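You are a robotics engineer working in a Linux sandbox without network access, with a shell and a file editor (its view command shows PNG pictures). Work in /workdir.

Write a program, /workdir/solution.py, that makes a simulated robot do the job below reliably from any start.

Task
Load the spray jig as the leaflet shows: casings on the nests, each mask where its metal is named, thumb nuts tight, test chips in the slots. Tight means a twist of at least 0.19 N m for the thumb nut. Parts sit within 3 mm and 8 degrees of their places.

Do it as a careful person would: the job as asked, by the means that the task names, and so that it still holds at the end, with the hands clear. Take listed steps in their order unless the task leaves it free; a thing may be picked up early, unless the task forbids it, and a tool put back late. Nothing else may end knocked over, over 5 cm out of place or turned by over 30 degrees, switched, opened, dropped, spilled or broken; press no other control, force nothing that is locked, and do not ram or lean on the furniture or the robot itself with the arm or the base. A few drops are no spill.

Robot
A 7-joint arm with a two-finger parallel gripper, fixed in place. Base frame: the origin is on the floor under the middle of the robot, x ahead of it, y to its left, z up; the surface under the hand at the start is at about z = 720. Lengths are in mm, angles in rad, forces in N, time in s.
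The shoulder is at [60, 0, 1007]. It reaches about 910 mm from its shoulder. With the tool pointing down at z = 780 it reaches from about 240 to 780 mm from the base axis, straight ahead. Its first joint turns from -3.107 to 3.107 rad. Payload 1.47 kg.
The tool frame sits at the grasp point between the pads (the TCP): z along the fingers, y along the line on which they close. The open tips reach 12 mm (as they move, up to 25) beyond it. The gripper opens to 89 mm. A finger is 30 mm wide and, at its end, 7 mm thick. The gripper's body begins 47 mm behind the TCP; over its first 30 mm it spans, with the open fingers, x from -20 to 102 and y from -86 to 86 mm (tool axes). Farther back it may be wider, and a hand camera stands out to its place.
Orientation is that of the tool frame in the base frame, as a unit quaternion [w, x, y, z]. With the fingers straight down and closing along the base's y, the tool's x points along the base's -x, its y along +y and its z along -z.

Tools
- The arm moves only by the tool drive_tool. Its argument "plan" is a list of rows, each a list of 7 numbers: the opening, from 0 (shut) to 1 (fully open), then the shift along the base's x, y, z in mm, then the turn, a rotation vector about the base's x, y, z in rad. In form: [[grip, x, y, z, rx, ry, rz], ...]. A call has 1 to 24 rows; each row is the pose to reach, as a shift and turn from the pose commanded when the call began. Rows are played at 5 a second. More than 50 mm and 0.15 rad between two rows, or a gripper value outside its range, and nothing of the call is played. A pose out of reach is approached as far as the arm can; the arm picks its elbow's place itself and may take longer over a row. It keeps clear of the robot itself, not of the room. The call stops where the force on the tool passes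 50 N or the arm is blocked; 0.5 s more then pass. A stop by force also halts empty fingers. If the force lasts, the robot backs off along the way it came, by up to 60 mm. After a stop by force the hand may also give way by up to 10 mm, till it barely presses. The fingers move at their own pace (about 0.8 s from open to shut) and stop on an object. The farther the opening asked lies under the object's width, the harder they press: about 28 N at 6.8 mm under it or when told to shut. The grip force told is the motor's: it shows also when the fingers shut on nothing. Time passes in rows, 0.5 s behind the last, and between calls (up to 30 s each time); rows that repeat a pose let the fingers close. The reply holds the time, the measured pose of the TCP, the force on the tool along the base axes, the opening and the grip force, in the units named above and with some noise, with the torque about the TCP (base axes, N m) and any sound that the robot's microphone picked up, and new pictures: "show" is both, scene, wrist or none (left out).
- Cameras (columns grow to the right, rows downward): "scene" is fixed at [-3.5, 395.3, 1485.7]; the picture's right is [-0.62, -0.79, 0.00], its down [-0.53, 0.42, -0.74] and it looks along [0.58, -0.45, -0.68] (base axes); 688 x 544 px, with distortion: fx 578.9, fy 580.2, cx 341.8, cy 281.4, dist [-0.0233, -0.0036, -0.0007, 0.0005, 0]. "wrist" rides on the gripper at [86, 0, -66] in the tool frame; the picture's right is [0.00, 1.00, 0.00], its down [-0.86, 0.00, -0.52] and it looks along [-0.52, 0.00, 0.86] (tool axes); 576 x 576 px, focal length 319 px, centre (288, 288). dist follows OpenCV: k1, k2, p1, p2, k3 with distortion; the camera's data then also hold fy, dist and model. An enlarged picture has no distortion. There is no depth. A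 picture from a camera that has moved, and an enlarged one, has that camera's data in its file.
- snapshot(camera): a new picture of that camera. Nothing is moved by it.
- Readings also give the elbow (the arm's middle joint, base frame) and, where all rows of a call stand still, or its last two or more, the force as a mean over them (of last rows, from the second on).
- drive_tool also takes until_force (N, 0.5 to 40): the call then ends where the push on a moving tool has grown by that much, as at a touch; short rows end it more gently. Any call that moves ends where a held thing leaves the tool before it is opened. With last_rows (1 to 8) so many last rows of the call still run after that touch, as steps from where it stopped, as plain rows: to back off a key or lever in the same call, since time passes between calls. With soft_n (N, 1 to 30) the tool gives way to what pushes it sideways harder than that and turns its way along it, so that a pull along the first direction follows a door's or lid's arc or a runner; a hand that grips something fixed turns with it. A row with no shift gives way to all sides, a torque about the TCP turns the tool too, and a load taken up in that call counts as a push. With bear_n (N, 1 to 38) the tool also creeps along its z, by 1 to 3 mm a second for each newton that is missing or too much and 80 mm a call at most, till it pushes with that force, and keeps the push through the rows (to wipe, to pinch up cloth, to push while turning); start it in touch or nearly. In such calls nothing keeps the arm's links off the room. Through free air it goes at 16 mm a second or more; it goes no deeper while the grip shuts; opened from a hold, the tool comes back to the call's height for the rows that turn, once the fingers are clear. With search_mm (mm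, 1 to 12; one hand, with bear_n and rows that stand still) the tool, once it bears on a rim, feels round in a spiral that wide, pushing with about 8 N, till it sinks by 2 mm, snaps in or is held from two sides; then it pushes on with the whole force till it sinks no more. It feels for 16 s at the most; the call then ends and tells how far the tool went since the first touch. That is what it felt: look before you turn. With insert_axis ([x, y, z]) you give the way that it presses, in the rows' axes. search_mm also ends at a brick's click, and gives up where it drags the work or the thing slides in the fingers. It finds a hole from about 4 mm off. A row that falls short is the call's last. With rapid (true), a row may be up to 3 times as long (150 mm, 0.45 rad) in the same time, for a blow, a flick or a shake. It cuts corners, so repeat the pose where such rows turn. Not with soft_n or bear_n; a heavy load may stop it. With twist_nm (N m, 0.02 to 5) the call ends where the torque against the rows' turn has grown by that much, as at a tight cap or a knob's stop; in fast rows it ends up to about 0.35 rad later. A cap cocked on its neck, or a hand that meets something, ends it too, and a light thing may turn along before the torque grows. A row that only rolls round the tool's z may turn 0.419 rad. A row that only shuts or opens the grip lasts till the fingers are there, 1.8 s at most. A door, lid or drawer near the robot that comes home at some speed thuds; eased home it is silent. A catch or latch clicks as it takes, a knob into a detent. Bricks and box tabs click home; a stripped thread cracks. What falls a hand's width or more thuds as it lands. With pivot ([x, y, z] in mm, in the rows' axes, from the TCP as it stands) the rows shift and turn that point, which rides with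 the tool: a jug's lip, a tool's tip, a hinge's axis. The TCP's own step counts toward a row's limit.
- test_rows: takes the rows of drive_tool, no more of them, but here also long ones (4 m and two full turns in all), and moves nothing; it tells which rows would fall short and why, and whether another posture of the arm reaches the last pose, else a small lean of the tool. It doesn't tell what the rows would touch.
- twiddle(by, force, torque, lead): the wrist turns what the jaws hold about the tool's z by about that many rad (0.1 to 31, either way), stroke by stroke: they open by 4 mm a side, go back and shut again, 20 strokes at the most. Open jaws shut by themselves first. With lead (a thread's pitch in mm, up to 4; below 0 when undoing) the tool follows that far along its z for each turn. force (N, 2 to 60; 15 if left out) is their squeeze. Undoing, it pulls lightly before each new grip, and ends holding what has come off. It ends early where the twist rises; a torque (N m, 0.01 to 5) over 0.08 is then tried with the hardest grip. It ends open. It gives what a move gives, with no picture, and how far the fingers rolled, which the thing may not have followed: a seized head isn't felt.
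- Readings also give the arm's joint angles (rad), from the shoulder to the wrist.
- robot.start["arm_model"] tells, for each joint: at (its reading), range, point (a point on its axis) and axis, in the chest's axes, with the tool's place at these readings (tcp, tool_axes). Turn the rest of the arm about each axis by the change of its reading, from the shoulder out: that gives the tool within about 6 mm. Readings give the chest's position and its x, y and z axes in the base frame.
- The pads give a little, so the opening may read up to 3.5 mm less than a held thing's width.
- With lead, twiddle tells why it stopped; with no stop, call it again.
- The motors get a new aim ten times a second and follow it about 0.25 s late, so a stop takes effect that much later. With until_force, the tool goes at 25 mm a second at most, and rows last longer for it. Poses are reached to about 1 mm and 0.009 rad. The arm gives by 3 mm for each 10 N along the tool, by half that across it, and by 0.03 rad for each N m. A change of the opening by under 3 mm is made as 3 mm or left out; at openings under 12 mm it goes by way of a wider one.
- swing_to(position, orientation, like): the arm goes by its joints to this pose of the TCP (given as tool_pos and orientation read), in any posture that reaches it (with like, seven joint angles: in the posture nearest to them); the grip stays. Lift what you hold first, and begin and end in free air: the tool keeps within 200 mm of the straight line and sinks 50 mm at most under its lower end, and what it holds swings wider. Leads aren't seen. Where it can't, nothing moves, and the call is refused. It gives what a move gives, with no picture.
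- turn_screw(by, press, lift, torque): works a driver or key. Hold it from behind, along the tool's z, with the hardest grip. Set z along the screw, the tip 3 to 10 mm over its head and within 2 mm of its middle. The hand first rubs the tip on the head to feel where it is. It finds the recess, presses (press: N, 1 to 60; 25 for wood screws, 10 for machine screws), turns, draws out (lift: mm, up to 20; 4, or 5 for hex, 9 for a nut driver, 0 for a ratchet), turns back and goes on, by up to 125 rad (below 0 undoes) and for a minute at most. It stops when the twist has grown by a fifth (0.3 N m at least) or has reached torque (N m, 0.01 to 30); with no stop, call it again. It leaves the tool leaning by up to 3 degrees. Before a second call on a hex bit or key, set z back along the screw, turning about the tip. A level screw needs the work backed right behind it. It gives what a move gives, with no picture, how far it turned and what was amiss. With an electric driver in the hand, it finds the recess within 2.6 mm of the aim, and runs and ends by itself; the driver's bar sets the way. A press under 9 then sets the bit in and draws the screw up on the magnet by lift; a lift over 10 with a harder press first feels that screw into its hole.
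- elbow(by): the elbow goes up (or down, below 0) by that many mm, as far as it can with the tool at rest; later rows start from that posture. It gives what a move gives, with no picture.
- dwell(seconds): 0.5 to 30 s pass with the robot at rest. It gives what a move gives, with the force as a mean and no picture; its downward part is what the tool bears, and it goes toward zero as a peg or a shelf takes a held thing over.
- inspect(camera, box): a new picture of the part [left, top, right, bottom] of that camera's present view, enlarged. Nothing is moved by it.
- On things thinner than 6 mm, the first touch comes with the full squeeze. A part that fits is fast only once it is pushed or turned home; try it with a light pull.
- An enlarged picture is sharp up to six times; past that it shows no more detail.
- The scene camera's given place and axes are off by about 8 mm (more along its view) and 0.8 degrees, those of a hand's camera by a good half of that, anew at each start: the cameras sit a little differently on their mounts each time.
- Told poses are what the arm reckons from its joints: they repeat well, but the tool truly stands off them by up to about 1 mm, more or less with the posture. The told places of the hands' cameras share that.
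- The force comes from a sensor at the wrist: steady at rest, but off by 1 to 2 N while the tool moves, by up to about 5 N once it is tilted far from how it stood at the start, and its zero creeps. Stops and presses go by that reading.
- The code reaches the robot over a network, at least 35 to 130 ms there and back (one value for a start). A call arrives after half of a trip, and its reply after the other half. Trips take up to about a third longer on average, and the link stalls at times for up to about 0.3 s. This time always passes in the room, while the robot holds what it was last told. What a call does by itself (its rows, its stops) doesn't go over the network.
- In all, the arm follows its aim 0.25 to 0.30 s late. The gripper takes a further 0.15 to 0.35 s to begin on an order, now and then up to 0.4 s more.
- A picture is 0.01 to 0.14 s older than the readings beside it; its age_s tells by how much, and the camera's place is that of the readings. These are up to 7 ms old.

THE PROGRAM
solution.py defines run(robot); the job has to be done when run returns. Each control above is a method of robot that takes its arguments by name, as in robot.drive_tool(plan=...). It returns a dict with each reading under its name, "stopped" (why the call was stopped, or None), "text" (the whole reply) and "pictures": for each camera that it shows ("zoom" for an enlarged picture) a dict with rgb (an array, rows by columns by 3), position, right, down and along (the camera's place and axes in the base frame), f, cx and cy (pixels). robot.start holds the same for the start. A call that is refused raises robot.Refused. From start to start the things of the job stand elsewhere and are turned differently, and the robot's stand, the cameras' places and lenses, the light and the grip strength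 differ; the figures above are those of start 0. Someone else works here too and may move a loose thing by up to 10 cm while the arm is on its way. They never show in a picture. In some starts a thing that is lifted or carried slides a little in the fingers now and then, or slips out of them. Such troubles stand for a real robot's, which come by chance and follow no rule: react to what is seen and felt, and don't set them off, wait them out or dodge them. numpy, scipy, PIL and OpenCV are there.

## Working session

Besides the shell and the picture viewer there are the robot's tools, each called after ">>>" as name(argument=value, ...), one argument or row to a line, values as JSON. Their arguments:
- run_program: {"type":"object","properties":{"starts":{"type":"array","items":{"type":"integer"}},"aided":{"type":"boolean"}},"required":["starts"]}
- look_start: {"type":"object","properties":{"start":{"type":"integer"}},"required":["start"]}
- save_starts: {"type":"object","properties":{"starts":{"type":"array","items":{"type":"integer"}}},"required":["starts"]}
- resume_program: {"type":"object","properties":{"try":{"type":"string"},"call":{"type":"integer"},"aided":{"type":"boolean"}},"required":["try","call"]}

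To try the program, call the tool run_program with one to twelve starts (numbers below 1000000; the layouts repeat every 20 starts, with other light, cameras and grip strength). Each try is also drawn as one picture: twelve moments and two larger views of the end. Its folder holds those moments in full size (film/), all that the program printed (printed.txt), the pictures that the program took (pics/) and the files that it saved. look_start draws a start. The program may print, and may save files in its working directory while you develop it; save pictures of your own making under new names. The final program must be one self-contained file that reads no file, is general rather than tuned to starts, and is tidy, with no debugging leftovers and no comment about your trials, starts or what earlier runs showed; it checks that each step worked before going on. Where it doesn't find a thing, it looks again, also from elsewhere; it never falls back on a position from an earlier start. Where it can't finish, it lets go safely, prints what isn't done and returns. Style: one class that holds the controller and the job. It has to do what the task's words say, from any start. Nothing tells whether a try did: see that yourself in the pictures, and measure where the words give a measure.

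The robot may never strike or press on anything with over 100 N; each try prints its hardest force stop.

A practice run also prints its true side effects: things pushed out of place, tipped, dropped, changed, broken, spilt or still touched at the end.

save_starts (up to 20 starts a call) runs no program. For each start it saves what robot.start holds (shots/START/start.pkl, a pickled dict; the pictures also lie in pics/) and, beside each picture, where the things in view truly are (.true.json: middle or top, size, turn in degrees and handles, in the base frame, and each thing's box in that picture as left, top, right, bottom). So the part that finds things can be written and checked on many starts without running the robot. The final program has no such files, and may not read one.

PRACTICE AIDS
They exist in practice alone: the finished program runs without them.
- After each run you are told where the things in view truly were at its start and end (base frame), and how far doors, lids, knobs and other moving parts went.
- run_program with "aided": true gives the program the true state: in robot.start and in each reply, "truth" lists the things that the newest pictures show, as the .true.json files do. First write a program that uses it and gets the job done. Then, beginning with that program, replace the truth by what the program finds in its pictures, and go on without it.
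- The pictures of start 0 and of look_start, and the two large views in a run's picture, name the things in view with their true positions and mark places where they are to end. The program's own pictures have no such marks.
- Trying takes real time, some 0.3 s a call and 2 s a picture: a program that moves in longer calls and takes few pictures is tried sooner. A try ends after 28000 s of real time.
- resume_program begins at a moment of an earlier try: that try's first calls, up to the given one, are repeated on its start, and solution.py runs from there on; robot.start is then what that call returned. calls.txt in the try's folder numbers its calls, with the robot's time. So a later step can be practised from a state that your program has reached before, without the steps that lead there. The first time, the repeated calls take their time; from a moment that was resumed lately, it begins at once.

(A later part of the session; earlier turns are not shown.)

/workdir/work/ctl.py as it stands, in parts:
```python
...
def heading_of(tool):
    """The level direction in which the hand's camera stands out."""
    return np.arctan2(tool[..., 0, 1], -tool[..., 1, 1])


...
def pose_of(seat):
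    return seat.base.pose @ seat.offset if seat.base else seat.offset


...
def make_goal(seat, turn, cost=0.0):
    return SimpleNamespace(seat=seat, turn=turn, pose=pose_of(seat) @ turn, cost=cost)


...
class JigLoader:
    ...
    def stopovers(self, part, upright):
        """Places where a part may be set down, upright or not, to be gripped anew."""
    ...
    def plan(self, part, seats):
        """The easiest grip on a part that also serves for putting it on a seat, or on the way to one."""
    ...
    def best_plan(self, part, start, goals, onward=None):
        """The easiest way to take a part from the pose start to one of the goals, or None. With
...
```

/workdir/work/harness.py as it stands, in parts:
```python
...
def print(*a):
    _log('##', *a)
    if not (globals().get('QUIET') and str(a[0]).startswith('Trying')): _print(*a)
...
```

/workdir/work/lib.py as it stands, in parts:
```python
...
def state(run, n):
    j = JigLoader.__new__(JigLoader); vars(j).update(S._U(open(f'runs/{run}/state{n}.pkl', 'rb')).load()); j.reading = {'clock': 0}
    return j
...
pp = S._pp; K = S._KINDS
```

```bash
cd /workdir && sed -n 521,1023p work/ctl.py
```

```text
        return sorted(found, key=lambda entry: -entry[0])

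    def is_new(self, kind, found):
        """Whether a thing could stand so without being inside one that is known."""
        cores = [apply(inv(found), thing.pose[:3, 3]) for thing in (self.holder, *self.parts) if thing]
        return all(np.any(np.abs(core) > kind.points.max(axis=0) + 2) for core in cores)

    def find_upright(self, views, kind, count):
        """Poses of up to count things of a kind that stand upright beside the jig."""
        guesses = [resting(kind, -Z, yaw, 0 * Z) for yaw in yaws(kind)]
        entries = [(score, guess, view) for view in views for score, guess in self.candidates(view, kind, guesses)]
        poses = []
        for score, guess, view in sorted(entries, key=lambda entry: -entry[0]):
            if len(poses) == count or score < 0.68 or self.over_jig(guess) or not self.is_new(kind, guess):
                continue
            if all(norm((guess - other)[:3, 3]) > 22 for other in poses):
                found, score = refine([view], kind, guess, (5, 5, 0, 0, 0, 0.15), 4)
                if score > 0.7:
                    poses.append(found)
        return poses

    def lacking(self, kind):
        return sum(seat.kind is kind for seat in self.seats) - sum(part.kind is kind for part in self.parts)

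    def take_stock(self):
        """Find anew every part that is not on the jig; look from elsewhere while any is lacking."""
        self.parts = [part for part in self.parts if self.is_loaded(part) or part.inspected]
        for shift, lean in ((0 * X, 0.3), (-110 * X, 0.3), (50 * X, 0.55)):
            views = self.overview(shift, lean)
            self.find_jig_again(views[1])
            self.find_holder(views)
            for kind in (*MASKS, CASING, NUT):
                if self.lacking(kind):
                    for found in self.find_upright(views, kind, self.lacking(kind)):
                        self.add_part(kind, found)
            for kind in (*MASKS, CASING, NUT, CHIP):
                if self.lacking(kind):
                    self.search_odd(views, kind)
            if not any(self.lacking(seat.kind) for seat in self.seats):
                # The first pictures, less the parts, tell later on what only looks like a part.
                self.bare = self.bare or [without(view, self.part_solids()) for view in views]
                return

    def find_jig_again(self, view):
        """Catch up with a jig that has been pushed farther than following it allows for."""
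        view = without(view, self.part_solids())
        spread = (5, 5, 0, 0, 0, 0.05)
        before = refine([view], JIG, self.jig.pose, spread, 4)
        _, guess = scan(view, JIG, [nudged(self.jig.pose, turn=yaw * Z) for yaw in np.arange(-0.9, 0.9, 0.05)], 110)[0]
        found, score = max(before, refine([view], JIG, guess, spread, 6), key=lambda entry: entry[1])
        if score > 0.5:
            for part in self.parts:
                if self.is_loaded(part):
                    part.pose = found @ inv(self.jig.pose) @ part.pose
            self.jig.pose = found

    def find_holder(self, views):
        """Find the chips' holder, and see which of its slots have a chip."""
        if not self.holder:
            for found in self.find_upright(views, HOLDER, 1):
                self.holder = SimpleNamespace(kind=HOLDER, pose=found)
                self.holder_seats = [make_seat(CHIP, self.holder, pose((x, 0, 14)), 15) for x in (-25, 25)]
        empty = [seat for seat in self.holder_seats if not self.part_on(seat)]
        if empty and self.lacking(CHIP):
            view = self.look_at(self.holder.pose[:3, 3], 190, lean=-0.15)
            self.follow(self.holder, view)
            for seat in empty:
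                found, score = refine([view], CHIP_HEAD, pose_of(seat), (1, 1, 0, 0, 0, 0.03), 2)
                if score > 0.62 and self.lacking(CHIP):
                    self.add_part(CHIP, found, seat)

    def add_part(self, kind, found, seat=None, inspected=False):
        self.parts.append(SimpleNamespace(kind=kind, pose=found, seat=seat, inspected=inspected))

    def among_known(self, view, kind):
        """The view for seeking one more part of a kind: blind to the others of that kind, to the
        labels, to the edges of all known things and to what these hide."""
        labels = [apply(self.jig.pose, rectangle((LABEL_X, y), 4, 23, 10.2)) for y in STATIONS]
        view = without(view, labels + [solid for part in self.parts if part.kind is kind
                                       for solid in solids_of(part)])
        view.ground = self.height_map(-2)
        for thing in self.things():
            points, _ = outline(thing.kind, apply(inv(thing.pose), view.camera[:3, 3]), 0.8)
            points = apply(thing.pose, points)
            for uv in np.clip(project(view, points[in_sight(view, points)]), -9, 4000):
                cv2.circle(view.clear, uv.round().astype(int).tolist(), 2, 0, -1)
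        return view

    def search_odd(self, views, kind):
        """Look for parts that lie askew, upside down or on top of something."""
        guesses = all_ways(kind, 5 * Z)[::5]
        entries = [entry for view in views
                   for entry in self.candidates(self.among_known(view, kind), kind, guesses, 70)]
        tried = []
        for _, guess in sorted(entries, key=lambda entry: -entry[0]):
            spot = guess[:3, 3]
            if self.lacking(kind) and len(tried) < 3 and self.is_new(kind, guess) and all(
                    norm(spot - other) > 45 for other in tried):
                tried.append(spot)
                self.search_near(kind, spot)

    def search_near(self, kind, spot):
        """Look at a spot from three sides for a part that lies any way. Tells if it was found."""
        spot = np.array([spot[0], spot[1], self.level + 10])
        if self.opening < FULL_OPENING:
            self.jaws(FULL_OPENING)
        ahead = np.arctan2(spot[1], spot[0])
        views = [self.look_at(spot, 190, ahead + heading, lean)
                 for heading, lean in ((-1.1, 0), (1.1, 0), (0, 0.45))]
        self.follow(self.jig, views[-1])
        for seat in self.seats + self.holder_seats:
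            if seat.kind is kind and not self.part_on(seat) and norm(pose_of(seat)[:2, 3] - spot[:2]) < SEARCH_REACH:
                start = nudged(pose_of(seat), -THREAD_RUN / 2 * (kind is NUT) * Z)
                found, score = refine(views, CHIP_HEAD if kind is CHIP else kind, start,
                                      (3, 3, 3, 0.1, 0.1, 0.1), 4)
                if score > 0.7 and self.is_seated(kind, found, seat):
                    self.add_part(kind, found, seat)
                    seat.done = kind is not NUT
                    return True
        views = [self.among_known(view, kind) for view in views]
        found = self.identify(views, kind, spot)
        if found is not None:
            self.add_part(kind, self.laid_to_rest(views, kind, found), inspected=True)
        return found is not None

    def laid_to_rest(self, views, kind, found):
        """The pose made level, if the part lies just about level on what is under it."""
        down = max((*kind.rests, Z, -Z), key=lambda down: -found[2, :3] @ down)
        level = nudged(found, turn=np.cross(found[:3, :3] @ down, -Z))
        points = apply(level, kind.points)
        gap = points[:, 2].min() - self.height_map(0)(level[:3, 3])
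        if -found[2, :3] @ down < np.cos(0.25) or abs(gap) > 3.5:
            return found
        level, score = refine(views, kind, nudged(level, -gap * Z), (3, 3, 0, 0, 0, 0.1), 2)
        return level if score > refine(views, kind, found, (1, 1, 0, 0, 0, 0.01), 1)[1] - 0.12 else found

    def identify(self, views, kind, spot):
        """The pose of a part near the spot that all the views bear out, or None."""
        guesses, ground, support = all_ways(kind, spot), views[0].ground, self.height_map(2)

        def sunk_in(view, guess):
            slides = np.arange(-80, 30, 1.5)[:, None] * unit((guess - view.camera)[:3, 3])
            points = apply(guess, kind.points) + slides[:, None]
            return nudged(guess, slides[np.argmax((points[..., 2] < ground(points)).any(axis=1))])

        def fitted(found):
            for span in (6, 2.5, 1.5):
                found, score = refine(views, kind, found, (5, 5, 5, 0.3, 0.3, 0.3), span)
            # It neither sinks in nor floats, has the right colour and was not there from the first.
            points, body = apply(found, kind.points), apply(found, kind.body)
            unrest = max((ground(points) - points[:, 2]).max(), (body[:, 2] - support(body)).min())
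            colour = np.median([colour_of(view, [points]) for view in views], axis=0)
            before = max([refine([view], kind, found, (1, 1, 0, 0, 0, 0.02), 1.5)[1] for view in self.bare] + [0])
            score -= 0.04 * max(unrest - 2, 0) + (colour_gap(colour, kind.colour) > 3) + max(before - 0.45, 0)
            return SimpleNamespace(pose=found, score=score, merit=evidence(views, kind, found, score))

        trials = [sunk_in(view, guess) for view in views
                  for _, guess in scan(view, kind, guesses, SEARCH_REACH)[:40]]
        trials.sort(key=lambda trial: -sum(scan(view, kind, [trial], 5)[0][0] for view in views))
        fits = sorted(map(fitted, trials[:20]), key=lambda fit: -fit.score)
        fits += [fitted(sunk_in(views[-1], fit.pose @ TURNED_OVER)) for fit in fits[:3]]
        best = max(fits, key=lambda fit: fit.merit)
        return best.pose if best.score > 0.7 else None

    def is_seated(self, kind, found, seat):
        wanted = pose_of(seat)
        if kind is NUT:
            # A nut may be anywhere along its thread.
            wanted = nudged(wanted, np.clip(found[2, 3] - wanted[2, 3], -THREAD_RUN, 0) * Z)
        distance, turn = misfit(kind, found, wanted)
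        return distance < 2.5 and turn < 0.11

    def sits(self, part, view):
        """Whether the view shows the part in its seat."""
        kind = CHIP_HEAD if part.kind is CHIP else part.kind
        above = [solid for other in self.parts if other is not part and other.pose[2, 3] > part.pose[2, 3] + 5
                 for solid in solids_of(other)]
        found, score = refine([without(view, above)], kind, part.pose, (2, 2, 0.7, 0.04, 0.04, 0.1), 3)
        return score > 0.55 and self.is_seated(part.kind, found, part.seat)

    def see_in_hand(self):
        """Measure how the held part lies in the fingers. Tells whether that succeeded."""
        held = self.held
        kind, expected = held.part.kind, self.tool @ held.inside
        wrist = self.robot.start["pictures"]["wrist"]
        uv = project(make_view(wrist, self.tool @ self.mount), apply(expected, kind.points))
        half = int(min(np.ptp(uv, axis=0).max() / 2 + 30, 280))
        middle = np.clip((uv.min(axis=0) + uv.max(axis=0)) / 2, half, wrist["rgb"].shape[0] - half).astype(int)
        view = self.look([int(edge) for edge in (*(middle - half), *(middle + half))])
        across, along = self.tool[:3, 1], self.tool[:3, 2]
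        guesses = [nudged(expected, slide * along, turn * across)
                   for slide in (0, 4, 8, -4) for turn in np.arange(-0.75, 0.8, 0.15)]
        starts = [expected] + [guess for _, guess in scan(view, kind, guesses, 9, along)[:4]]
        # A chip's long edges lie flush with the pads; other parts may rock a little.
        spread = np.array([2, 1, 2, 0 if kind is CHIP else 0.03, 0.08, 0.05])
        axes = frame(apply(expected, held.centre), across, across * across[2] - Z)
        fits = [refine([view], kind, start, spread, 2, axes) for start in starts]
        best = int(np.argmax([score + 0.05 * (index == 0) for index, (_, score) in enumerate(fits)]))
        found, score = fits[best]
        # A small part's size tells little of its distance, so a small level shift is not believed.
        shift = apply(inv(axes) @ found, held.centre)[0]
        if (kind is NUT or kind is CHIP) and abs(shift) < 2.5:
            ray = found[:3, 3] - view.camera[:3, 3]
            start = nudged(found, -shift * ray / (ray @ axes[:3, 0]))
            axes[:3, 3] = apply(start, held.centre)
            found, _ = refine([view], kind, start, spread * (0, 1, 1, 1, 1, 1), 1.5, axes)
        if score > 0.5:
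            held.inside = inv(self.tool) @ found
        held.part.pose = self.tool @ held.inside
        return score > 0.5

    # ------------------------------------------------------------ planning

    def free_spots(self, part, count=3):
        """Spots on the mat with room for the part and the hand, nearest to the part first."""
        height = self.height_map(part.kind.radius + 30, but=part)
        spots = lattice(self.mat.min(axis=0) + (35, 35, 0), self.mat.max(axis=0) - (35, 35, 0), 12)
        stretch = np.maximum(norm(spots[:, :2] - self.shoulder[:2], axis=1) - WRIST_REACH + 80, 0)
        cost = norm(spots - part.pose[:3, 3], axis=1) + 10 * stretch + 100 * (height(spots) - self.level)
        chosen = []
        for spot in spots[np.argsort(cost)]:
            if len(chosen) < count and all(norm(spot - other) > 60 for other in chosen):
                chosen.append(spot * (1, 1, 0) + self.level * Z)
        return chosen

    def stopovers(self, part, upright):
        """Places where a part may be set down, upright or not, to be gripped anew."""
        kind = part.kind
        goals = [make_goal(seat, turn) for seat in self.holder_seats
                 if upright and kind is CHIP and not self.part_on(seat) for turn in kind.turns]
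        for rank, spot in enumerate(self.free_spots(part)):
            goals += [make_goal(make_seat(kind, None, resting(kind, down, yaw, spot)), np.eye(4), 0.3 * rank)
                      for down in kind.rests if (down[2] < 0) == upright for yaw in np.arange(12) * np.pi / 6]
        return goals

    def plan(self, part, seats):
        """The easiest grip on a part that also serves for putting it on a seat, or on the way to one."""
        final = [make_goal(seat, turn, -norm(pose_of(seat)[:2, 3]) / 500)
                 for seat in seats for turn in part.kind.turns]
        # A mask that has landed on the jig comes off first: it may have shifted casings.
        direct = not (part.kind.name.endswith("mask") and self.over_jig(part.pose))
        plan = direct and self.best_plan(part, part.pose, final)
        if not plan:
            upright = self.stopovers(part, True)
            plan = (self.best_plan(part, part.pose, upright, final)
                    or self.best_plan(part, part.pose, self.stopovers(part, False), final + upright))
        if not plan:
            self.push_clear(part)
            self.lose(part, f"the {part.kind.name} had to be pushed clear to be gripped")
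        return plan

    def best_plan(self, part, start, goals, onward=None):
        """The easiest way to take a part from the pose start to one of the goals, or None. With
        onward, there has to be a way from that goal to one of these."""
        holds = holds_on(part.kind, start)
        if not (holds and goals):
            return None
        picks = np.array([tool for _, tool in holds])
        puts = np.array([goal.pose @ inv(start) for goal in goals])[None] @ picks[:, None]
        extras = 0.05 * np.abs(wrapped(heading_of(puts) - heading_of(picks)[:, None]))
        extras += [goal.cost for goal in goals] + self.random.uniform(0, 0.02 * self.mishaps, extras.shape)
        extras += [[(norm(hold.centre[:2]) / 28) ** 2] for hold, _ in holds]
        screwed = np.array([goal.seat.kind is NUT and goal.seat.base is self.jig for goal in goals])
        extras[screwed & (puts[..., 2, 2] > -np.cos(0.045))] = np.inf
        costs = self.strain(picks)[:, None] + self.strain(puts) + extras
        height = self.height_map(2, but=part)
        gap = 0.0 if part.kind is CHIP else 1.7

        @lru_cache(None)
        def bites_at(pick):
            return clear_bites(bites(*holds[pick], start), holds[pick][0].width, picks[pick], height, gap)

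        @lru_cache(None)
        def leads_on(goal):
            return not onward or self.best_plan(part, goals[goal].pose, onward)

        best, least = None, np.inf
        for pick, goal in zip(*np.unravel_index(np.argsort(costs, axis=None), costs.shape)):
            if costs[pick, goal] >= least:
                break
            hold, ends = holds[pick][0], np.array([picks[pick], puts[pick, goal]])
            usable = [bite for bite in bites_at(pick) if not (screwed[goal] and bite.shift[0])]
            for bite in clear_bites(usable, hold.width, ends[1], height, gap)[:1]:
                cost = extras[pick, goal] + bite.cost + self.strain(ends @ pose(bite.shift)).sum()
                if cost < least and leads_on(goal):
                    least = cost
                    best = SimpleNamespace(width=hold.width, centre=hold.centre, goal=goals[goal],
                                           inside=inv(ends[0] @ pose(bite.shift)) @ start)
        return best

    # ------------------------------------------------------------ picking and putting

    def pick(self, part, plan):
        tool = part.pose @ inv(plan.inside)
        back = unit(Z - tool[:3, 1] * tool[2, 1])
        self.opening = plan.width + ROOM_TO_GRIP
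        self.travel(nudged(tool, 42 * back))
        self.see_again(part, self.look())
        tool = part.pose @ inv(plan.inside)
        self.move(nudged(tool, 30 * back))
        self.feel_to(nudged(tool, 5 * back), 5)
        # A flat part is taken with the finger tips down on what it lies on.
        beyond = 2.5 if np.ptp(apply(part.pose, part.kind.points)[:, 2]) < 7 else 0
        if self.feel_to(nudged(tool, -beyond * back)) > beyond + 2.5:
            self.lose(part, f"the fingers met something beside the {part.kind.name}")
        self.jaws(plan.width - 9)
        if abs(self.reading["opening"] - plan.width + 0.5) > 3:
            self.jaws(plan.width + ROOM_TO_GRIP)
            self.lose(part, f"the fingers did not close on the {part.kind.name}")
        inside = inv(self.tool) @ part.pose
        inside[1, 3] = plan.inside[1, 3]
        self.held = SimpleNamespace(part=part, width=plan.width, centre=plan.centre, inside=inside)
        part.seat = None
        if part.kind is NUT and min(part.pose[2, 2], -tool[2, 2]) > 0.99:
            self.grip_narrowest(plan.width)
        if self.feel_to(nudged(self.aim, 8 * Z), force=9) > 5 and self.reading["stopped"]:
            self.held = None
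            self.lose(part, f"the {part.kind.name} is stuck")

    def grip_narrowest(self, width):
        """A knurl is not quite round, and sits steadiest in the jaws where it is narrowest."""
        height, cloud = self.height_map(2, but=self.held.part), hand_points(width + ROOM_TO_GRIP)
        for _ in range(2):
            turned = nudged(self.aim, turn=0.26 * Z)
            if self.reading["opening"] < width - 1.4 or self.lowest(turned, cloud, height) > turned[2, 3]:
                return
            self.jaws(width + ROOM_TO_GRIP)
            self.move(turned)
            self.jaws(width - 9)

    def push_clear(self, part):
        """With the shut fingers, push a part that cannot be gripped along the freest way."""
        height, cloud = self.height_map(1, but=part), hand_points(0)
        centre, points = part.pose[:3, 3], apply(part.pose, part.kind.points)
        core = centre + (points - centre) * (0.7, 0.7, 1)
        crowded = self.height_map(part.kind.radius + 15, but=part)
        options = []
        for angle, turn in product(heading_of(self.jig.pose) + np.arange(16) * np.pi / 8, range(4)):
            way = towards(angle)
            behind = ((centre - points) @ way).max() + (7 if turn % 2 else 15) + 5
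            steps = np.arange(20, 130, 5)
            length = steps[np.argmin(crowded(centre + steps[:, None] * way) + steps / 20)]
            tool = hand_pose(centre - behind * way, angle + turn * np.pi / 2, 0)
            z = max(self.lowest(nudged(tool, step * way), cloud, height) for step in range(0, length + 6, 5))
            tool[2, 3] = max(z + 1.5, points[:, 2].min() + 1 + reach_of_tips(0))
            bite = points[:, 2].max() - tool[2, 3] + reach_of_tips(0)
            snag = max((height(core + step * way) - points[:, 2].min()).max() for step in range(10, length, 5))
            cost = self.strain(tool) + self.strain(nudged(tool, length * way)) + length / 100
            cost += max(snag, 0) / 2 + max(6 - bite, 0) + (crowded(centre + length * way) - self.level) / 10
            options.append((cost + self.random.uniform(0, 0.5 * self.mishaps), tool, (length + 5) * way))
        cost, tool, shift = min(options, key=lambda option: option[0])
        if np.isfinite(cost):
            self.opening = 0.0
            self.travel(nudged(tool, 40 * Z))
            self.feel_to(tool, 4)
            start = self.tool
            self.feel_to(nudged(self.aim, shift), 4, force=8)
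            part.pose = nudged(part.pose, (self.tool - start)[:3, 3])
            self.move(nudged(self.aim, -3 * unit(shift)))

    def see_again(self, part, view):
        """Measure a part from close by, and notice if it or one beside it has been moved."""
        kind = CHIP_HEAD if part.seat and part.kind is CHIP else part.kind
        guesses = [nudged(part.pose, turn=yaw * Z) for yaw in (0, -0.12, 0.12)]
        _, guess = scan(view, kind, guesses, 4)[0]
        fits = [refine([view], kind, start, (3, 3, 0, 0, 0, 0.1), 2) for start in (part.pose, guess)]
        found, score = max(fits, key=lambda entry: entry[1])
        if score < (0.5 if part.inspected or part.seat else 0.75):
            self.lose(part, f"the {part.kind.name} is not as it was")
        part.pose = found
        for other in self.parts:
            inside = sample(view.clear, project(view, apply(other.pose, other.kind.points))[None], cv2.BORDER_CONSTANT)
            if not other.seat and other is not part and inside.all() and scan(view, other.kind, [other.pose], 4)[0][0] < 0.3:
                self.lose(other, f"a {other.kind.name} has been moved")

    def put(self, seat, turn):
        """Carry the held part to a seat, lower it in by feel, let go and see that it sits."""
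        held, part = self.held, self.held.part
        self.carry(pose_of(seat) @ turn @ inv(held.inside))
        hover = self.aim
        for offset in SEARCH_PATTERN:
            seen = self.see_in_hand()
            if seat.base:
                self.follow(seat.base, self.look())
            tool = pose_of(seat) @ turn @ inv(held.inside)
            tool = nudged(tool, apply(pose(turn=heading_of(tool) * Z), (*offset, 0)))
            if seat.base and not (seen and self.can_seat(seat, tool)):
                raise RuntimeError(f"the {part.kind.name} has shifted in the fingers")
            self.move(nudged(tool, max(hover[2, 3] - tool[2, 3], seat.depth + 6) * Z), 12)
            if self.lower_in(seat, tool) or not seat.base:
                break
            self.move(nudged(self.aim, (hover[2, 3] - self.aim[2, 3]) * Z), 8)
        else:
            raise RuntimeError(f"the {part.kind.name} does not go into its place")
        part.pose, part.seat, part.inspected = pose_of(seat) @ turn, seat if seat.base else None, False
        self.held, seat.done = None, part.kind is not NUT
        if part.kind is NUT and part.seat:
            self.screw_down(part)
            return
        self.let_go(held.width)
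        if not part.seat:
            self.lose(part, f"the {part.kind.name} was set down to be gripped anew")
        if not self.sits(part, self.look()):
            self.lose(part, f"the {part.kind.name} does not sit right")

    def can_seat(self, seat, tool):
        """Whether the hand fits in, with the part as it now lies in the fingers."""
        held = self.held
        lowest = self.lowest(tool, hand_points(held.width + ROOM_TO_GRIP), self.height_map(0, but=held.part))
        return np.isfinite(self.strain(tool)) and lowest < tool[2, 3] + 0.25 * seat.depth

    def lower_in(self, seat, tool):
        """Lower the held part by feel. Tells whether it went all the way into its seat."""
        home = tool[2, 3] + max(0.25 * seat.depth, 2.5)
        self.feel_to(nudged(tool, (seat.depth + 3) * Z), 5)
        self.feel_to(nudged(tool, -2.5 * Z), 0.7 if seat.kind is NUT else 1.5)
        if home < self.tool[2, 3] < tool[2, 3] + seat.depth - 1.5:
            self.drive([self.aim] * 8, soft_n=1, bear_n=8)
        if self.tool[2, 3] > home:
            return False
        return seat.kind is not NUT or not seat.base or self.catch_thread(pose_of(seat))

    def let_go(self, width):
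        self.jaws(width + ROOM_TO_GRIP)
        self.move(nudged(self.aim, 45 * unit(Z - self.aim[:3, 1] * self.aim[2, 1])), 15)

    def set_aside(self):
        """Set the held part down on a free spot, as nearly upright as the hand can manage."""
        held, part = self.held, self.held.part
        part.pose = self.tool @ held.inside
        height, cloud = self.height_map(2, but=part), hand_points(held.width + ROOM_TO_GRIP)
        as_it_is = nudged(self.tool, (self.free_spots(part, 1)[0] - part.pose[:3, 3]) * (1, 1, 0))
        options = [(30.0, as_it_is)]
        for upright in (True, False):
            for goal in self.stopovers(part, upright):
                tool = goal.pose @ inv(held.inside)
                if not goal.seat.base and np.isfinite(self.strain(tool)):
                    fall = max(self.lowest(tool, cloud, height) - tool[2, 3], 0)
                    options.append((fall + self.strain(tool) + goal.cost + 8 * (not upright), tool))
        _, tool = min(options, key=lambda option: option[0])
        self.carry(tool)
        self.feel_to(nudged(self.aim, -25 * Z))
        part.pose = self.tool @ held.inside
        self.parts = [other for other in self.parts if other is not part]
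        self.held, self.astray = None, part
        self.let_go(held.width)

    # ------------------------------------------------------------ the thumb nuts

    def catch_thread(self, stud):
        """Press the nut on its stud and start it. A light pull tells whether it has caught."""
        self.drive([self.aim] * 5, soft_n=1, bear_n=4)
        self.drive([stud @ pose(turn=-angle * Z) @ inv(stud) @ self.aim for angle in np.arange(1, 9) / 10],
                   soft_n=1, bear_n=4)
        caught = self.feel_to(nudged(self.aim, 5 * Z), 0.6, force=8) > 3
        if not caught:
            self.move(stud @ pose(turn=0.8 * Z) @ inv(stud) @ self.aim)
        return caught

    def screw_down(self, part):
        """Run a nut down its stud and tighten it."""
        height = pose_of(part.seat)[2, 3] - THREAD_RUN + reach_of_tips(NUT_WIDTH)
        tool = hand_pose((*part.pose[:2, 3], height), self.bearing(part.pose), 0)
        self.jaws(NUT_WIDTH + ROOM_TO_GRIP)
        if norm((self.tool - tool)[:2, 3]) > 15 or self.tool[2, 3] > height + 20:
            self.travel(nudged(tool, 30 * Z))
            self.feel_to(tool, 4)
            if self.reading["stopped"]:
                self.lose(part, "the fingers met something beside the thumb nut")
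        twists = list(FINAL_TWISTS)
        for _ in range(4 + len(twists)):
            self.move(hand_pose(tool[:3, 3], heading_of(self.aim), 0), 5)
            self.reading = self.robot.twiddle(by=25, torque=0.15, lead=1.0)
            self.aim, self.opening = self.tool, self.reading["opening"]
            if self.opening < NUT_WIDTH - 5 or not twists:
                break
            if self.reading["stopped"]:
                self.move(nudged(tool, (self.aim - tool)[:3, 3] * (1, 1, 0)), 5)
                if self.tighten(twists.pop(0)):
                    self.let_go(NUT_WIDTH)
                    part.pose = nudged(pose_of(part.seat), -THREAD_RUN * Z)
                    part.seat.done = self.sits(part, self.look())
                    break
        if not part.seat.done:
            self.lose(part, "the thumb nut did not screw down")

    def tighten(self, twist):
        """Turn the nut on slowly with the hardest grip. Tells whether it resisted with this
        twist twice, each time from a fresh grip."""
        for _ in range(2):
            self.jaws(0)
            gripped = abs(self.reading["opening"] - NUT_WIDTH) < 4
            if gripped:
                self.drive([nudged(self.aim, turn=-0.04 * row * Z) for row in range(1, 21)], twist_nm=twist)
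            resisted = gripped and "torque" in (self.reading["stopped"] or "")
            self.jaws(NUT_WIDTH + ROOM_TO_GRIP)
            if not resisted:
                return False
        return True


def run(robot):
    JigLoader(robot).run()
```

```bash
cd /workdir && cat work/harness.py work/h_drop.py work/mk.sh work/res.sh work/lib.py work/t8.py work/h_one.py work/h_verify.py; ls work runs | head -150
```

```text
# ======== DEV HARNESS
import pickle, time, traceback, sys, os
np.set_printoptions(precision=2, suppress=True, linewidth=200)
_LOG = open('log.txt', 'w'); _META = []
def _pp(T): return np.r_[T[:3, 3], np.degrees(Rotation.from_matrix(T[:3, :3]).as_euler('xyz'))].round(1)
def _log(*a): _LOG.write(' '.join(str(x) for x in a) + '\n'); _LOG.flush()
_print = print
def print(*a):
    _log('##', *a)
    if not (globals().get('QUIET') and str(a[0]).startswith('Trying')): _print(*a)
_FITS = []
_refine = refine
def refine(views, kind, start, spread, reach=2.5, axes=None):
    r = _refine(views, kind, start, spread, reach, axes); _FITS.append((kind.name, start, r[0], r[1], [getattr(v, 'n', None) for v in views])); return r
_EV = []; _EP = []; _evidence = evidence
def evidence(views, kind, placed, score): _EV.append(float(score)); _EP.append(placed); return _evidence(views, kind, placed, score)
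def _wrap(name, after):
    f = getattr(JigLoader, name)
    def g(self, *a, **k):
        n = len(_FITS); before = self.held.inside.copy() if self.held else None
        try: r = f(self, *a, **k)
        except Exception as e:
            if not isinstance(e, RuntimeError) and not getattr(e, 'logged', 0): _log(traceback.format_exc()); _print(traceback.format_exc()[-500:]); e.logged = 1
            if name == 'see_again': _log('  see_again failed', [round(x[3], 2) for x in _FITS[n:]])
            raise
        msg = after(self, a, r, _FITS[n:], before)
        if msg is not None: _log(f'{self.reading["clock"]:.0f}/{_R.n} {name}', *msg)
        return r
    setattr(JigLoader, name, g)
def _d(a, b): return np.r_[(b - a)[:3, 3], np.degrees(turn_of(b @ inv(a)))].round(2)
def _sc(F): return np.array([x[3] for x in F])
_wrap('drive', lambda s, a, r, F, b: None if r or s.reading['stopped'] else ('SHORT', _d(a[0][-1], s.tool), s.reading['joint angles'], s.reading['contact_force'], s.reading['text'][:160].replace('\n', ' | ')))
_wrap('check_jig', lambda s, a, r, F, b: (s.reading['joint angles'],))
_wrap('square_up', lambda s, a, r, F, b: (s.reading['joint angles'], _pp(s.tool)))
_wrap('catch_thread', lambda s, a, r, F, b: (r, _d(a[0], s.tool), s.reading['contact_force']))
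_wrap('push_clear', lambda s, a, r, F, b: (_pp(a[0].pose), _pp(s.tool)))
_wrap('calibrate', lambda s, a, r, F, b: (r, s.jig and _pp(s.jig.pose), _pp(s.mount), [x.kind.name[:3] for x in s.seats if 'mask' in x.kind.name]))
_wrap('take_stock', lambda s, a, r, F, b: (*['%s:%.0f,%.0f,%.0f' % (p.kind.name[:3], *_pp(p.pose)[[0, 1, 5]]) for p in s.parts if not s.is_loaded(p)], _sc(F[:20])))
_wrap('plan', lambda s, a, r, F, b: (a[0].kind.name, _pp(a[0].pose), '->', _pp(r.goal.pose), 'w', r.width, r.centre, 'in', r.inside[:3, 3].round(1), 'head/lean', [(round(float(heading_of(T)), 2), round(float(np.arcsin(T[2, 0])), 2)) for T in (a[0].pose @ inv(r.inside), r.goal.pose @ inv(r.inside))]))
_wrap('see_again', lambda s, a, r, F, b: (_d(F[0][1], a[0].pose), _sc(F)))
_wrap('pick', lambda s, a, r, F, b: ('op', s.reading['opening'], s.reading['gripper_force'], 'err', _d(a[1].inside, s.held.inside)))
_wrap('see_in_hand', lambda s, a, r, F, b: (_d(b, s.held.inside), _sc(F)))
_wrap('follow', lambda s, a, r, F, b: (_d(F[0][1], F[0][2]), _sc(F)))
_wrap('sits', lambda s, a, r, F, b: (r, _d(F[0][1], F[0][2]), _sc(F)))
_wrap('feel_to', lambda s, a, r, F, b: (_d(a[0], s.tool)[:3], s.reading['contact_force']) if s.reading['stopped'] else None)
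_wrap('identify', lambda s, a, r, F, b: (a[1].name, a[2].round(), None if r is None else _pp(r), np.array(sorted({round(x, 2) for x in _EV[-23:]})[::-1][:6])))
_wrap('lower_in', lambda s, a, r, F, b: (r, _d(a[1], s.tool)[:3], s.reading['contact_force']))
_wrap('laid_to_rest', lambda s, a, r, F, b: (_pp(r), _sc(F)))
_wrap('search_near', lambda s, a, r, F, b: (a[0].name, r, r and (_pp(s.parts[-1].pose), s.parts[-1].seat is not None)))
_wrap('tighten', lambda s, a, r, F, b: (r, _pp(s.tool), s.reading['opening']))
_wrap('set_aside', lambda s, a, r, F, b: (_pp(s.astray.pose),))
def _look(s, a, r, F, b):
    r.n = _R.n; _META.append(dict(n=_R.n, tool=s.tool, camera=r.camera, f=r.f, centre=r.centre, opening=s.reading['opening'], zoom=bool(a), parts=[(p.kind.name, p.pose) for p in s.parts], jig=s.jig and s.jig.pose))
_wrap('look', _look)
class _Robot:
    def __init__(s, r): s.r = r; s.n = 0; s.start = r.start; s.Refused = r.Refused
    def __getattr__(s, name):
        def call(**k):
            r = getattr(s.r, name)(**k); s.n += 1
            if name == 'twiddle': _log(f'{r["clock"]:.0f}/{s.n} twiddle', r['tool_pos'], r.get('fingers rolled'), r.get('strokes'), r['contact_force'], 'q7', r['joint angles'][6], 'op', r['opening'], r['stopped'])
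            elif 'twist_nm' in k: _log('  twist', k['twist_nm'], r['opening'], r['gripper_force'], r['ft_torque'][2], (r['stopped'] or '')[:70])
            elif r.get('stopped') and 'until_force' not in k: _log('STOP', r['tool_pos'], r['contact_force'], r['stopped'])
            if 'sound' in r and r['sound']: _log('sound', r['sound'])
            return r
        return call
_KINDS = {k.name: k for k in (CASING, *MASKS, NUT, CHIP, HOLDER, JIG)}
class _P(pickle.Pickler):
    def persistent_id(s, o): return next((n for n, k in _KINDS.items() if k is o), None)
class _U(pickle.Unpickler):
    def persistent_load(s, n): return _KINDS[n]
def _saving(name):
    f = getattr(JigLoader, name)
    def g(self, *a):
        _P(open(f'state{_R.n}.pkl', 'wb')).dump({k: v for k, v in vars(self).items() if k not in ('robot', 'reading', 'bare') and not callable(v)}); _log('@', _R.n, name)
        return f(self, *a)
    setattr(JigLoader, name, g)
_saving('do_step'); _saving('recover')
def run(robot):
    global _R
    _R = _Robot(robot); t = time.process_time()
    if 'STATE' in globals():
        import io, base64
        j = JigLoader.__new__(JigLoader); vars(j).update(_U(io.BytesIO(base64.b64decode(STATE))).load()); j.bare = []; j.robot = _R; _R.n = STATE_N; j.reading = robot.start
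        _R.start = _R.drive_tool(plan=[[min(j.opening / 89, 1), 0, 0, 0, 0, 0, 0]], show='wrist'); j.reading = _R.start; j.find_mat = j.find_jig = lambda: None
        def once(): del j.take_stock
        j.take_stock = once
    else: j = JigLoader(_R)
    if 'HOOK' in globals(): HOOK(j)
    j.run(); _log('cpu', round(time.process_time() - t))
    pickle.dump((_META, _FITS), open('meta.pkl', 'wb'))
# forced drops; scenario by start position
_SCN = {271.5: 'casing', 431.0: 'mask', 436.1: 'nut', 460.1: 'chip', 454.8: 'casing', 499.0: 'mask', 396.1: 'nut', 361.6: 'chip', 462.2: 'casing', 424.0: 'mask', 425.8: 'nut', 445.9: 'chip',
        406.9: 'casing', 321.6: 'mask', 442.1: 'nut', 428.4: 'chip', 282.4: 'casing', 443.7: 'mask', 406.8: 'nut', 452.4: 'chip'}
_POS = {271.5: -268, 431.0: -169, 436.1: -296, 460.1: 53, 454.8: -86, 499.0: -190, 396.1: -252, 361.6: 150, 462.2: -25, 424.0: 324, 425.8: -196, 445.9: 124, 406.9: 346, 321.6: 274, 442.1: 175, 428.4: 182, 282.4: -289, 443.7: -132, 406.8: -346, 452.4: 97}
SEED = 1
def HOOK(j):
    global MOST_MISHAPS
    MOST_MISHAPS = 22
    p = j.robot.start['tool_pos']; key = min(_SCN, key=lambda k: abs(k - p[0]) + abs(_POS[k] - p[1])); what = globals().get('WHAT') or _SCN[key]
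    rng = np.random.default_rng(int(key * 10) + SEED); _log('SCENARIO', what)
    keep = {'casing': ('casing',), 'mask': ('casing', 'mask'), 'nut': ('mask', 'nut'), 'chip': ('mask', 'chip')}[what]
    left = [globals().get('DROPS') or {'casing': 6, 'mask': 4, 'nut': 4, 'chip': 4}[what]]; lay, put = j.lay_out_seats, j.put; last = [None]
    def lay2(view):
        lay(view)
        for s in j.seats: s.done = not s.kind.name.endswith(keep)
    def put2(seat, turn):
        part = j.held.part
        n_open = len(j.open_seats(what))
        if part.kind.name.endswith(what) and seat.base is j.jig and left[0] and (last[0] != n_open or left[0] >= n_open):
            left[0] -= 1; last[0] = n_open
            spot = j.jig.pose[:3, 3] + (rng.uniform(-90, 70), rng.uniform(-150, 150), 0)
            wild = rng.random() < 0.5
            tool = hand_pose(spot + 150 * Z, heading_of(j.aim) * 0.3 + rng.uniform(-0.5, 0.5), rng.uniform(-0.1, 1.0) if wild else rng.uniform(0, 0.2))
            if not np.isfinite(j.strain(tool)): tool = hand_pose(spot + 150 * Z, 0, 0.3)
            j.move(nudged(j.aim, (800 + 50 - j.aim[2, 3]) * Z), 12); j.move(nudged(tool, (860 - tool[2, 3]) * Z), 28)
            pts = part.kind.points; cloud = np.vstack([hand_points(j.held.width + 30), apply(j.held.inside, lattice(pts.min(0), pts.max(0), 9))])
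            z = j.lowest(j.aim, cloud, j.height_map(45, but=part)) + 10
            j.move(nudged(j.aim, (z - j.aim[2, 3]) * Z), 12)
            way = towards(rng.uniform(0, 6.28)); inside = j.held.inside; w = j.held.width; j.held = None
            part.pose = nudged(j.tool @ inside, 15 * way); j.opening = min(w + 30, 89)
            j.drive([nudged(j.aim, way * s) for s in (5, 15, 30, 40, 40)])
            _log('FORCED', part.kind.name, _pp(part.pose)); j.lose(part, 'forced drop')
        put(seat, turn)
    def screw(part):
        j.let_go(NUT_WIDTH); part.seat.done = True
    j.lay_out_seats, j.put, j.screw_down = lay2, put2, screw
cd /workdir; cat work/vis.py work/ctl.py work/harness.py $1 > solution.py; python3 -c "
import os; os.chdir('/tmp'); import runpy; runpy.run_path('/workdir/solution.py')"
# usage: res.sh RUN CALL [extra]
cd /workdir; python3 -c "
import base64; print('STATE_N = $2\nSTATE =', repr(base64.b64encode(open('runs/$1/state$2.pkl','rb').read())))" > work/_state.py; [ -n "$3" ] && cat $3 >> work/_state.py; sh work/mk.sh work/_state.py
import os, sys, pickle, glob, time, importlib.util, numpy as np, cv2
os.system('cd /workdir; cat work/vis.py work/ctl.py work/harness.py > /tmp/sol_dev.py')
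os.chdir('/tmp'); sys.path.insert(0, '/tmp'); import sol_dev as S; os.chdir('/workdir')
from sol_dev import *
import builtins; print = builtins.print
S._R = SimpleNamespace(n=0)
def state(run, n):
    j = JigLoader.__new__(JigLoader); vars(j).update(S._U(open(f'runs/{run}/state{n}.pkl', 'rb')).load()); j.reading = {'clock': 0}
    return j
def metas(run):
    d = 'runs/' + run; meta, fits = pickle.load(open(f'{d}/meta.pkl', 'rb'))
    fs = sorted(glob.glob(d + '/pics/*.png'), key=lambda f: int(os.path.basename(f).split('_')[0]))[2:]
    for m, f in zip(meta, fs[-len(meta):]): m['file'] = f
    return {m['n']: m for m in meta}
def getview(m):
    rgb = cv2.imread(m['file'])[:, :, ::-1]
    v = make_view(dict(rgb=rgb, f=m['f'], cx=m['centre'][0] + .5, cy=m['centre'][1] + .5), m['camera']); v.tool = m['tool']
    return without(v, [apply(m['tool'], s) for s in hand_solids(m['opening'] - 2)])
pp = S._pp; K = S._KINDS
from lib import *
import re
from multiprocessing import Pool
def cases(run,limit):
    out=[]
    for l in open(f'runs/{run}/log.txt'):
        m=re.match(r'\d+/(\d+) identify (.*?) \[(.*?)\] (None|\[.*?\])',l)
        if m: out.append((run,int(m[1]),m[2],[float(x) for x in m[3].split()],m[4]))
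    return [out[i] for i in limit if i<len(out)] if limit else out
def go(c):
    run,n,kind,spot,old=c; kind=K[kind]; M=metas(run); ks=sorted(M); ns=[k for k in ks if k<=n][-3:]
    sts=sorted(int(re.search(r'state(\d+)',f)[1]) for f in glob.glob(f'runs/{run}/state*.pkl'))
    j=state(run,sts[0]); j.bare=[]
    for k in ks[:3]:
        m=dict(M[k]); m['camera']=m['tool']@j.mount; j.bare.append(without(getview(m),j.part_solids()))
    j.parts=[SimpleNamespace(kind=K[a],pose=b,seat=None) for a,b in M[n]['parts']]; j.jig.pose=M[n]['jig']
    t=time.time(); views=[j.among_known(getview(M[k]),kind) for k in ns]; S._EV.clear(); S._EP.clear()
    r=j.identify(views,kind,np.array(spot,float)); ev=np.array(S._EV); up=np.array([p[2,2] for p in S._EP])
    o=lambda m: ev[m].max() if m.any() else 0
    return f'{run[-3:]}/{n} {kind.name[:6]} old {" ".join(old.split())[:40]:40s} new {"None" if r is None else " ".join("%.0f"%x for x in pp(r)):26s} up {o(up>.7):.2f} side {o(abs(up)<=.7):.2f} down {o(up<-.7):.2f} {time.time()-t:.0f}s'
if __name__=='__main__':
    cs=[]
    for a in sys.argv[1:]:
        run,idx=a.split(':'); cs+=cases(run,eval('['+idx+']'))
    with Pool(2) as p:
        for l in p.imap(go,cs): print(l)
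def HOOK(j):
    def work():
        try: j.do_step(j.open_seats(next(s for s in STAGES if j.open_seats(s))))
        except RuntimeError as e:
            print('E', e); print(j.reading['text'])
            r = j.robot.test_rows(plan=[[0.7, 0, -20, 0, 0, 0, 0], [0.7, 0, -40, 0, 0, 0, 0]]); print(r.keys(), r['text'])
    j.work = work; j.finish = lambda: None
def HOOK(j):
    f = j.tighten
    def g(t):
        r = f(t)
        if r:
            idle = np.mean([j.drive([j.aim]) and j.reading['ft_torque'][2] for _ in range(3)]); j.jaws(0); v = []
            for _ in range(3): j.drive([nudged(j.aim, turn=-0.025 * Z)]); v.append(j.reading['ft_torque'][2] - idle)
            _log('  verify', np.array(v), j.reading['opening']); j.jaws(36)
        return r
    j.tighten = g
runs:
002_start0
003_start0
004_start8
005_start0
006_start0
007_start0
008_start1
008_start12
008_start2
008_start3
008_start4
008_start5
008_start7
008_start9
009_start0
010_start1
011_start1
012_start1
013_start1
014_start1
015_start1
016_start1
017_start1
018_start1
018_start10
018_start11
018_start6
019_start10
020_start10
021_start12
021_start13
021_start14
021_start15
021_start2
021_start3
021_start4
021_start5
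021_start7
021_start9
022_start4
023_start4
024_start12
025_start100
025_start101
025_start102
025_start103
025_start104
025_start105
025_start106
025_start107
025_start108
025_start109
025_start110
025_start111

work:
_state.py
all.txt
ba.py
base.py
cal.pkl
col.py
crop.py
ctl.py
ctl_021.py
ed.py
exp1.py
exp10.py
exp11.py
exp2.py
exp3.py
exp4.py
exp5.py
exp6.py
exp7.py
exp8.py
exp9.py
exph.py
fitjig.py
fitparts.py
geo.py
h_drop.py
h_one.py
h_verify.py
harness.py
lib.py
m0.png
m1.png
m2.png
m3.png
m4.png
mk.sh
mont.py
off.py
rect.py
res.sh
show.py
t1.py
t2.py
t3.py
t4.py
t5.py
t6.py
t7.py
t8.py
top.png
v.png
v1.png
vis.py
vis_021.py
```

```bash
cd /workdir && grep -E "##|FORCED|push_clear|plan |search_near|@" runs/025_start107/log.txt | cut -c1-200 | head -70
```

```text
@ 29 do_step
50/29 plan casing [653.6 220.4 735.3   0.    0.  172.4] -> [ 601.   -19.6  749.8    0.     0.  -179.7] w 30.1 [-5.5  1.8 -2. ] in [-3.9 -4.3 19.6] head/lean [(0.39, -0.0), (0.53, -0.0)]
FORCED casing [ 600.6 -187.1  784.4    0.8   -1.2  138.8]
## Trying again: forced drop
@ 41 recover
94/50 search_near casing True (array([ 549.2, -195.7,  738.2,    1.3,   -0.1,   69.4]), False)
@ 52 do_step
100/52 plan casing [ 549.2 -195.7  738.2    1.3   -0.1   69.4] -> [ 504.5 -190.1  735.3    0.     0.    30. ] w 35.5 [ 0.3 -4.8 -2. ] in [-13.5  -2.1  19.7] head/lean [(0.16, 0.8), (-0.52, 0.82)]
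## Trying again: the casing was set down to be gripped anew
@ 68 recover
140/77 search_near casing True (array([ 504. , -189.8,  735.3, -180. ,    0. ,   30.2]), False)
@ 79 do_step
172/83 push_clear [ 494.  -212.9  735.4 -180.     0.    30.2] [ 505.5 -185.2  753.5 -179.8    0.   -22.3]
## Trying again: the casing had to be pushed clear to be gripped
@ 83 recover
187/92 search_near casing True (array([ 497.7, -211.9,  739.9,   -0.9,   -2.8,    8.1]), False)
@ 94 do_step
194/94 plan casing [ 497.7 -211.9  739.9   -0.9   -2.8    8.1] -> [ 658.3 -188.7  749.3    0.     0.     0.3] w 30.1 [-5.5 -1.8 -2. ] in [-5.1 -4.3 17.7] head/lean [(-0.38, 0.08), (-0.52, 0.03)]
## Trying again: the casing does not go into its place
@ 181 recover
316/196 search_near casing True (array([ 507.5, -192.3,  740.1,   -0.1,   -3.6,   -0.6]), False)
@ 198 do_step
322/198 plan casing [ 507.5 -192.3  740.1   -0.1   -3.6   -0.6] -> [ 658.4 -188.7  749.6    0.     0.     0.4] w 30.1 [-5.5 -1.8 -2. ] in [-5.1 -4.3 17.7] head/lean [(-0.53, 0.08), (-0.52, 0.03)]
## Trying again: the casing is not as it was
@ 200 recover
339/209 search_near casing True (array([ 515.4, -140. ,  735.3,  180. ,   -0. ,   -9.6]), False)
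@ 211 do_step
372/216 push_clear [ 524.3 -117.3  735.9  180.    -0.    -9.6] [ 513.2 -146.6  759.4  180.     0.2  -22.1]
## Trying again: the casing had to be pushed clear to be gripped
@ 216 recover
387/225 search_near casing True (array([ 521.9, -120.9,  735.3,  180. ,   -0. ,  -12.7]), False)
@ 227 do_step
422/232 push_clear [522.  -96.2 735.4 180.   -0.  -12.7] [ 522.3 -125.3  753.1  179.9    0.     0.3]
## Trying again: the casing had to be pushed clear to be gripped
@ 232 recover
438/241 search_near casing True (array([520.1, -95.6, 739.5,  -1. ,  -2.1, -29.3]), False)
@ 243 do_step
445/243 plan casing [520.1 -95.6 739.5  -1.   -2.1 -29.3] -> [ 658.1 -103.7  749.4    0.     0.     0.4] w 30.1 [-5.5 -1.8 -2. ] in [ 3.8 -4.3 18.5] head/lean [(-1.03, -0.0), (-0.52, -0.04)]
## Trying again: the casing does not go into its place
@ 332 recover
576/347 search_near casing True (array([ 509.1, -106.9,  735.3,  180. ,   -0. ,   28.1]), False)
@ 349 do_step
612/354 push_clear [499.2 -84.3 734.6 180.   -0.   28.1] [ 514.8 -120.5  753.2 -180.     0.2  -67.2]
## Trying again: the casing had to be pushed clear to be gripped
@ 354 recover
626/363 search_near casing True (array([503.5, -91.3, 740. ,  -1. ,  -3. ,  10.7]), False)
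@ 365 do_step
633/365 plan casing [503.5 -91.3 740.   -1.   -3.   10.7] -> [ 658.1 -104.1  749.4    0.     0.     0.3] w 30.1 [-5.5 -1.8 -2. ] in [ 3.7 -4.3 18.4] head/lean [(-0.34, -0.0), (-0.52, -0.05)]
## Trying again: the casing does not go into its place
@ 455 recover
763/470 search_near casing True (array([ 509.6, -106.5,  740.1,    1.2,   -3.8,   29.1]), False)
@ 472 do_step
770/472 plan casing [ 509.6 -106.5  740.1    1.2   -3.8   29.1] -> [657.7 -19.2 749.7   0.    0.    0.4] w 30.1 [-5.5  1.8 -2. ] in [ 3.9  4.3 17.7] head/lean [(1.03, 0.08), (0.53, 0.01)]
## Trying again: the casing does not go into its place
@ 563 recover
907/582 search_near casing True (array([657.2,  98.6, 740.3,  -1.6,  -0.7, -27.6]), False)
@ 584 do_step
913/584 plan casing [657.2  98.6 740.3  -1.6  -0.7 -27.6] -> [ 658.5 -104.5  749.5    0.     0.     0.3] w 30.1 [-5.5  1.8 -2. ] in [ 3.9  4.3 17.6] head/lean [(0.04, -0.0), (0.53, 0.0)]
## Trying again: the casing does not go into its place
@ 679 recover
1052/694 search_near casing True (array([ 508.8, -105.1,  739.5,   -2.9,   -4.1,  -28.1]), False)
@ 696 do_step
1058/696 plan casing [ 508.8 -105.1  739.5   -2.9   -4.1  -28.1] -> [ 659.  -189.5  749.5    0.     0.     0.3] w 30.1 [-5.5 -1.8 -2. ] in [ 3.8 -4.3 17.6] head/lean [(-1.02, 0.08), (-0.52, -0.01)]
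## Trying again: the casing does not go into its place
@ 791 recover
1197/806 search_near casing True (array([ 507.8, -192.5,  739.5,    0.3,   -4.2,   -2.4]), False)
@ 808 do_step
1205/808 plan casing [ 507.8 -192.5  739.5    0.3   -4.2   -2.4] -> [ 658.9 -104.2  749.7    0.     0.     0.3] w 30.1 [-5.5 -1.8 -2. ] in [-2.1 -4.3 17.7] head/lean [(-0.56, 0.08), (-0.52, 0.02)]
## Trying again: the casing does not go into its place
@ 898 recover
```

```bash
cd /workdir && for r in runs/021_start*; do echo == $r; grep -E "##" $r/log.txt | cut -c1-110 | head -8; done
```

```text
== runs/021_start12
## Trying again: the arm fell short of a pose
## Trying again: the thumb nut did not screw down
## Trying again: the casing is not as it was
## Trying again: the casing slipped out of the fingers
## Trying again: the casing slipped out of the fingers
## Trying again: the casing had to be pushed clear to be gripped
## Trying again: the test chip does not sit right
## The jig is loaded.
== runs/021_start13
## Trying again: the fingers did not close on the casing
## Trying again: the test chip does not go into its place
## Trying again: the test chip had to be pushed clear to be gripped
## Trying again: the fingers did not close on the test chip
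## Trying again: the test chip had to be pushed clear to be gripped
## Trying again: the test chip had to be pushed clear to be gripped
## Trying again: the test chip had to be pushed clear to be gripped
## Trying again: the test chip had to be pushed clear to be gripped
== runs/021_start14
## Trying again: the casing slipped out of the fingers
## Trying again: the casing slipped out of the fingers
## Trying again: the arm fell short of a pose
## Trying again: the thumb nut did not screw down
## Trying again: the casing slipped out of the fingers
## Trying again: the casing had to be pushed clear to be gripped
## Trying again: the casing had to be pushed clear to be gripped
## Trying again: the steel mask slipped out of the fingers
== runs/021_start15
## Trying again: the steel mask does not sit right
## The jig is loaded.
== runs/021_start2
## The jig is loaded.
== runs/021_start3
## The jig is loaded.
== runs/021_start4
## Trying again: the arm fell short of a pose
## Trying again: the arm fell short of a pose
## Trying again: the arm fell short of a pose
## Trying again: the arm fell short of a pose
## Trying again: the arm fell short of a pose
## Trying again: the arm fell short of a pose
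## Trying again: the arm fell short of a pose
## Trying again: the arm fell short of a pose
== runs/021_start5
## The jig is loaded.
== runs/021_start7
## Trying again: the casing slipped out of the fingers
## Trying again: the casing is not as it was
## Trying again: the arm fell short of a pose
## The jig is loaded.
== runs/021_start9
## Trying again: the casing is not as it was
## The jig is loaded.
```

```bash
cd /workdir/work && cat > t9.py <<'EOF'
from lib import *
run, n = sys.argv[1], int(sys.argv[2])
j = state(run, n); j.bare = []
for p in j.parts:
    if p.inspected: print(p.kind.name, pp(p.pose)); part = p
seats = [s for s in j.seats if s.kind is part.kind and not s.done]
final = [make_goal(seat, turn, -norm(pose_of(seat)[:2, 3]) / 500) for seat in seats for turn in part.kind.turns]
up = j.stopovers(part, True); side = j.stopovers(part, False)
def show(name, plan, start):
    if not plan: print(name, None); return
    print(name, pp(plan.goal.pose), plan.width, plan.centre, plan.inside[:3,3].round(1), [(round(float(heading_of(T)), 2), round(float(np.arcsin(T[2, 0])), 2), round(float(np.arcsin(T[2, 1])), 2)) for T in (start @ inv(plan.inside), plan.goal.pose @ inv(plan.inside))])
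t=time.time()
show('final', j.best_plan(part, part.pose, final), part.pose)
show('up', j.best_plan(part, part.pose, up), part.pose)
show('side', j.best_plan(part, part.pose, side), part.pose)
print(time.time()-t)
k=0
for g in side[:36:5]:
    show('  from side %s' % pp(g.pose), j.best_plan(part, g.pose, final+up), g.pose)
print(time.time()-t)
EOF
python3 t9.py 025_start107 79
```

```text
casing [ 504.  -189.8  735.3 -180.     0.    30.2]
final None
up None
side [ 504.5 -190.1  745.3  150.   -90.     0. ] 32 [-8.5  0.  -2. ] [-0.3 -0.  23.7] [(0.53, -0.32, -0.0), (-0.52, 1.25, 0.0)]
2.087677001953125
  from side [ 504.5 -190.1  745.3    0.   -90.     0. ] None
  from side [ 504.5 -190.1  745.3  150.   -90.     0. ] None
  from side [ 504.5 -190.1  745.3  -60.   -90.     0. ] None
  from side [ 504.5 -190.1  738.6  -90.    30.    90. ] None
  from side [ 504.5 -190.1  738.6  -90.    30.  -120. ] None
  from side [ 504.5 -190.1  738.6   90.    30.  -150. ] None
  from side [ 504.5 -190.1  738.6   90.    30.     0. ] None
  from side [ 504.5 -190.1  738.6   90.    30.   150. ] None
6.085924863815308/workdir/work/t9.py:15: UserWarning: Gimbal lock detected. Setting third angle to zero since it is not possible to uniquely determine all angles.
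  show('side', j.best_plan(part, part.pose, side), part.pose)
<sys>:0: UserWarning: Gimbal lock detected. Setting third angle to zero since it is not possible to uniquely determine all angles.
```

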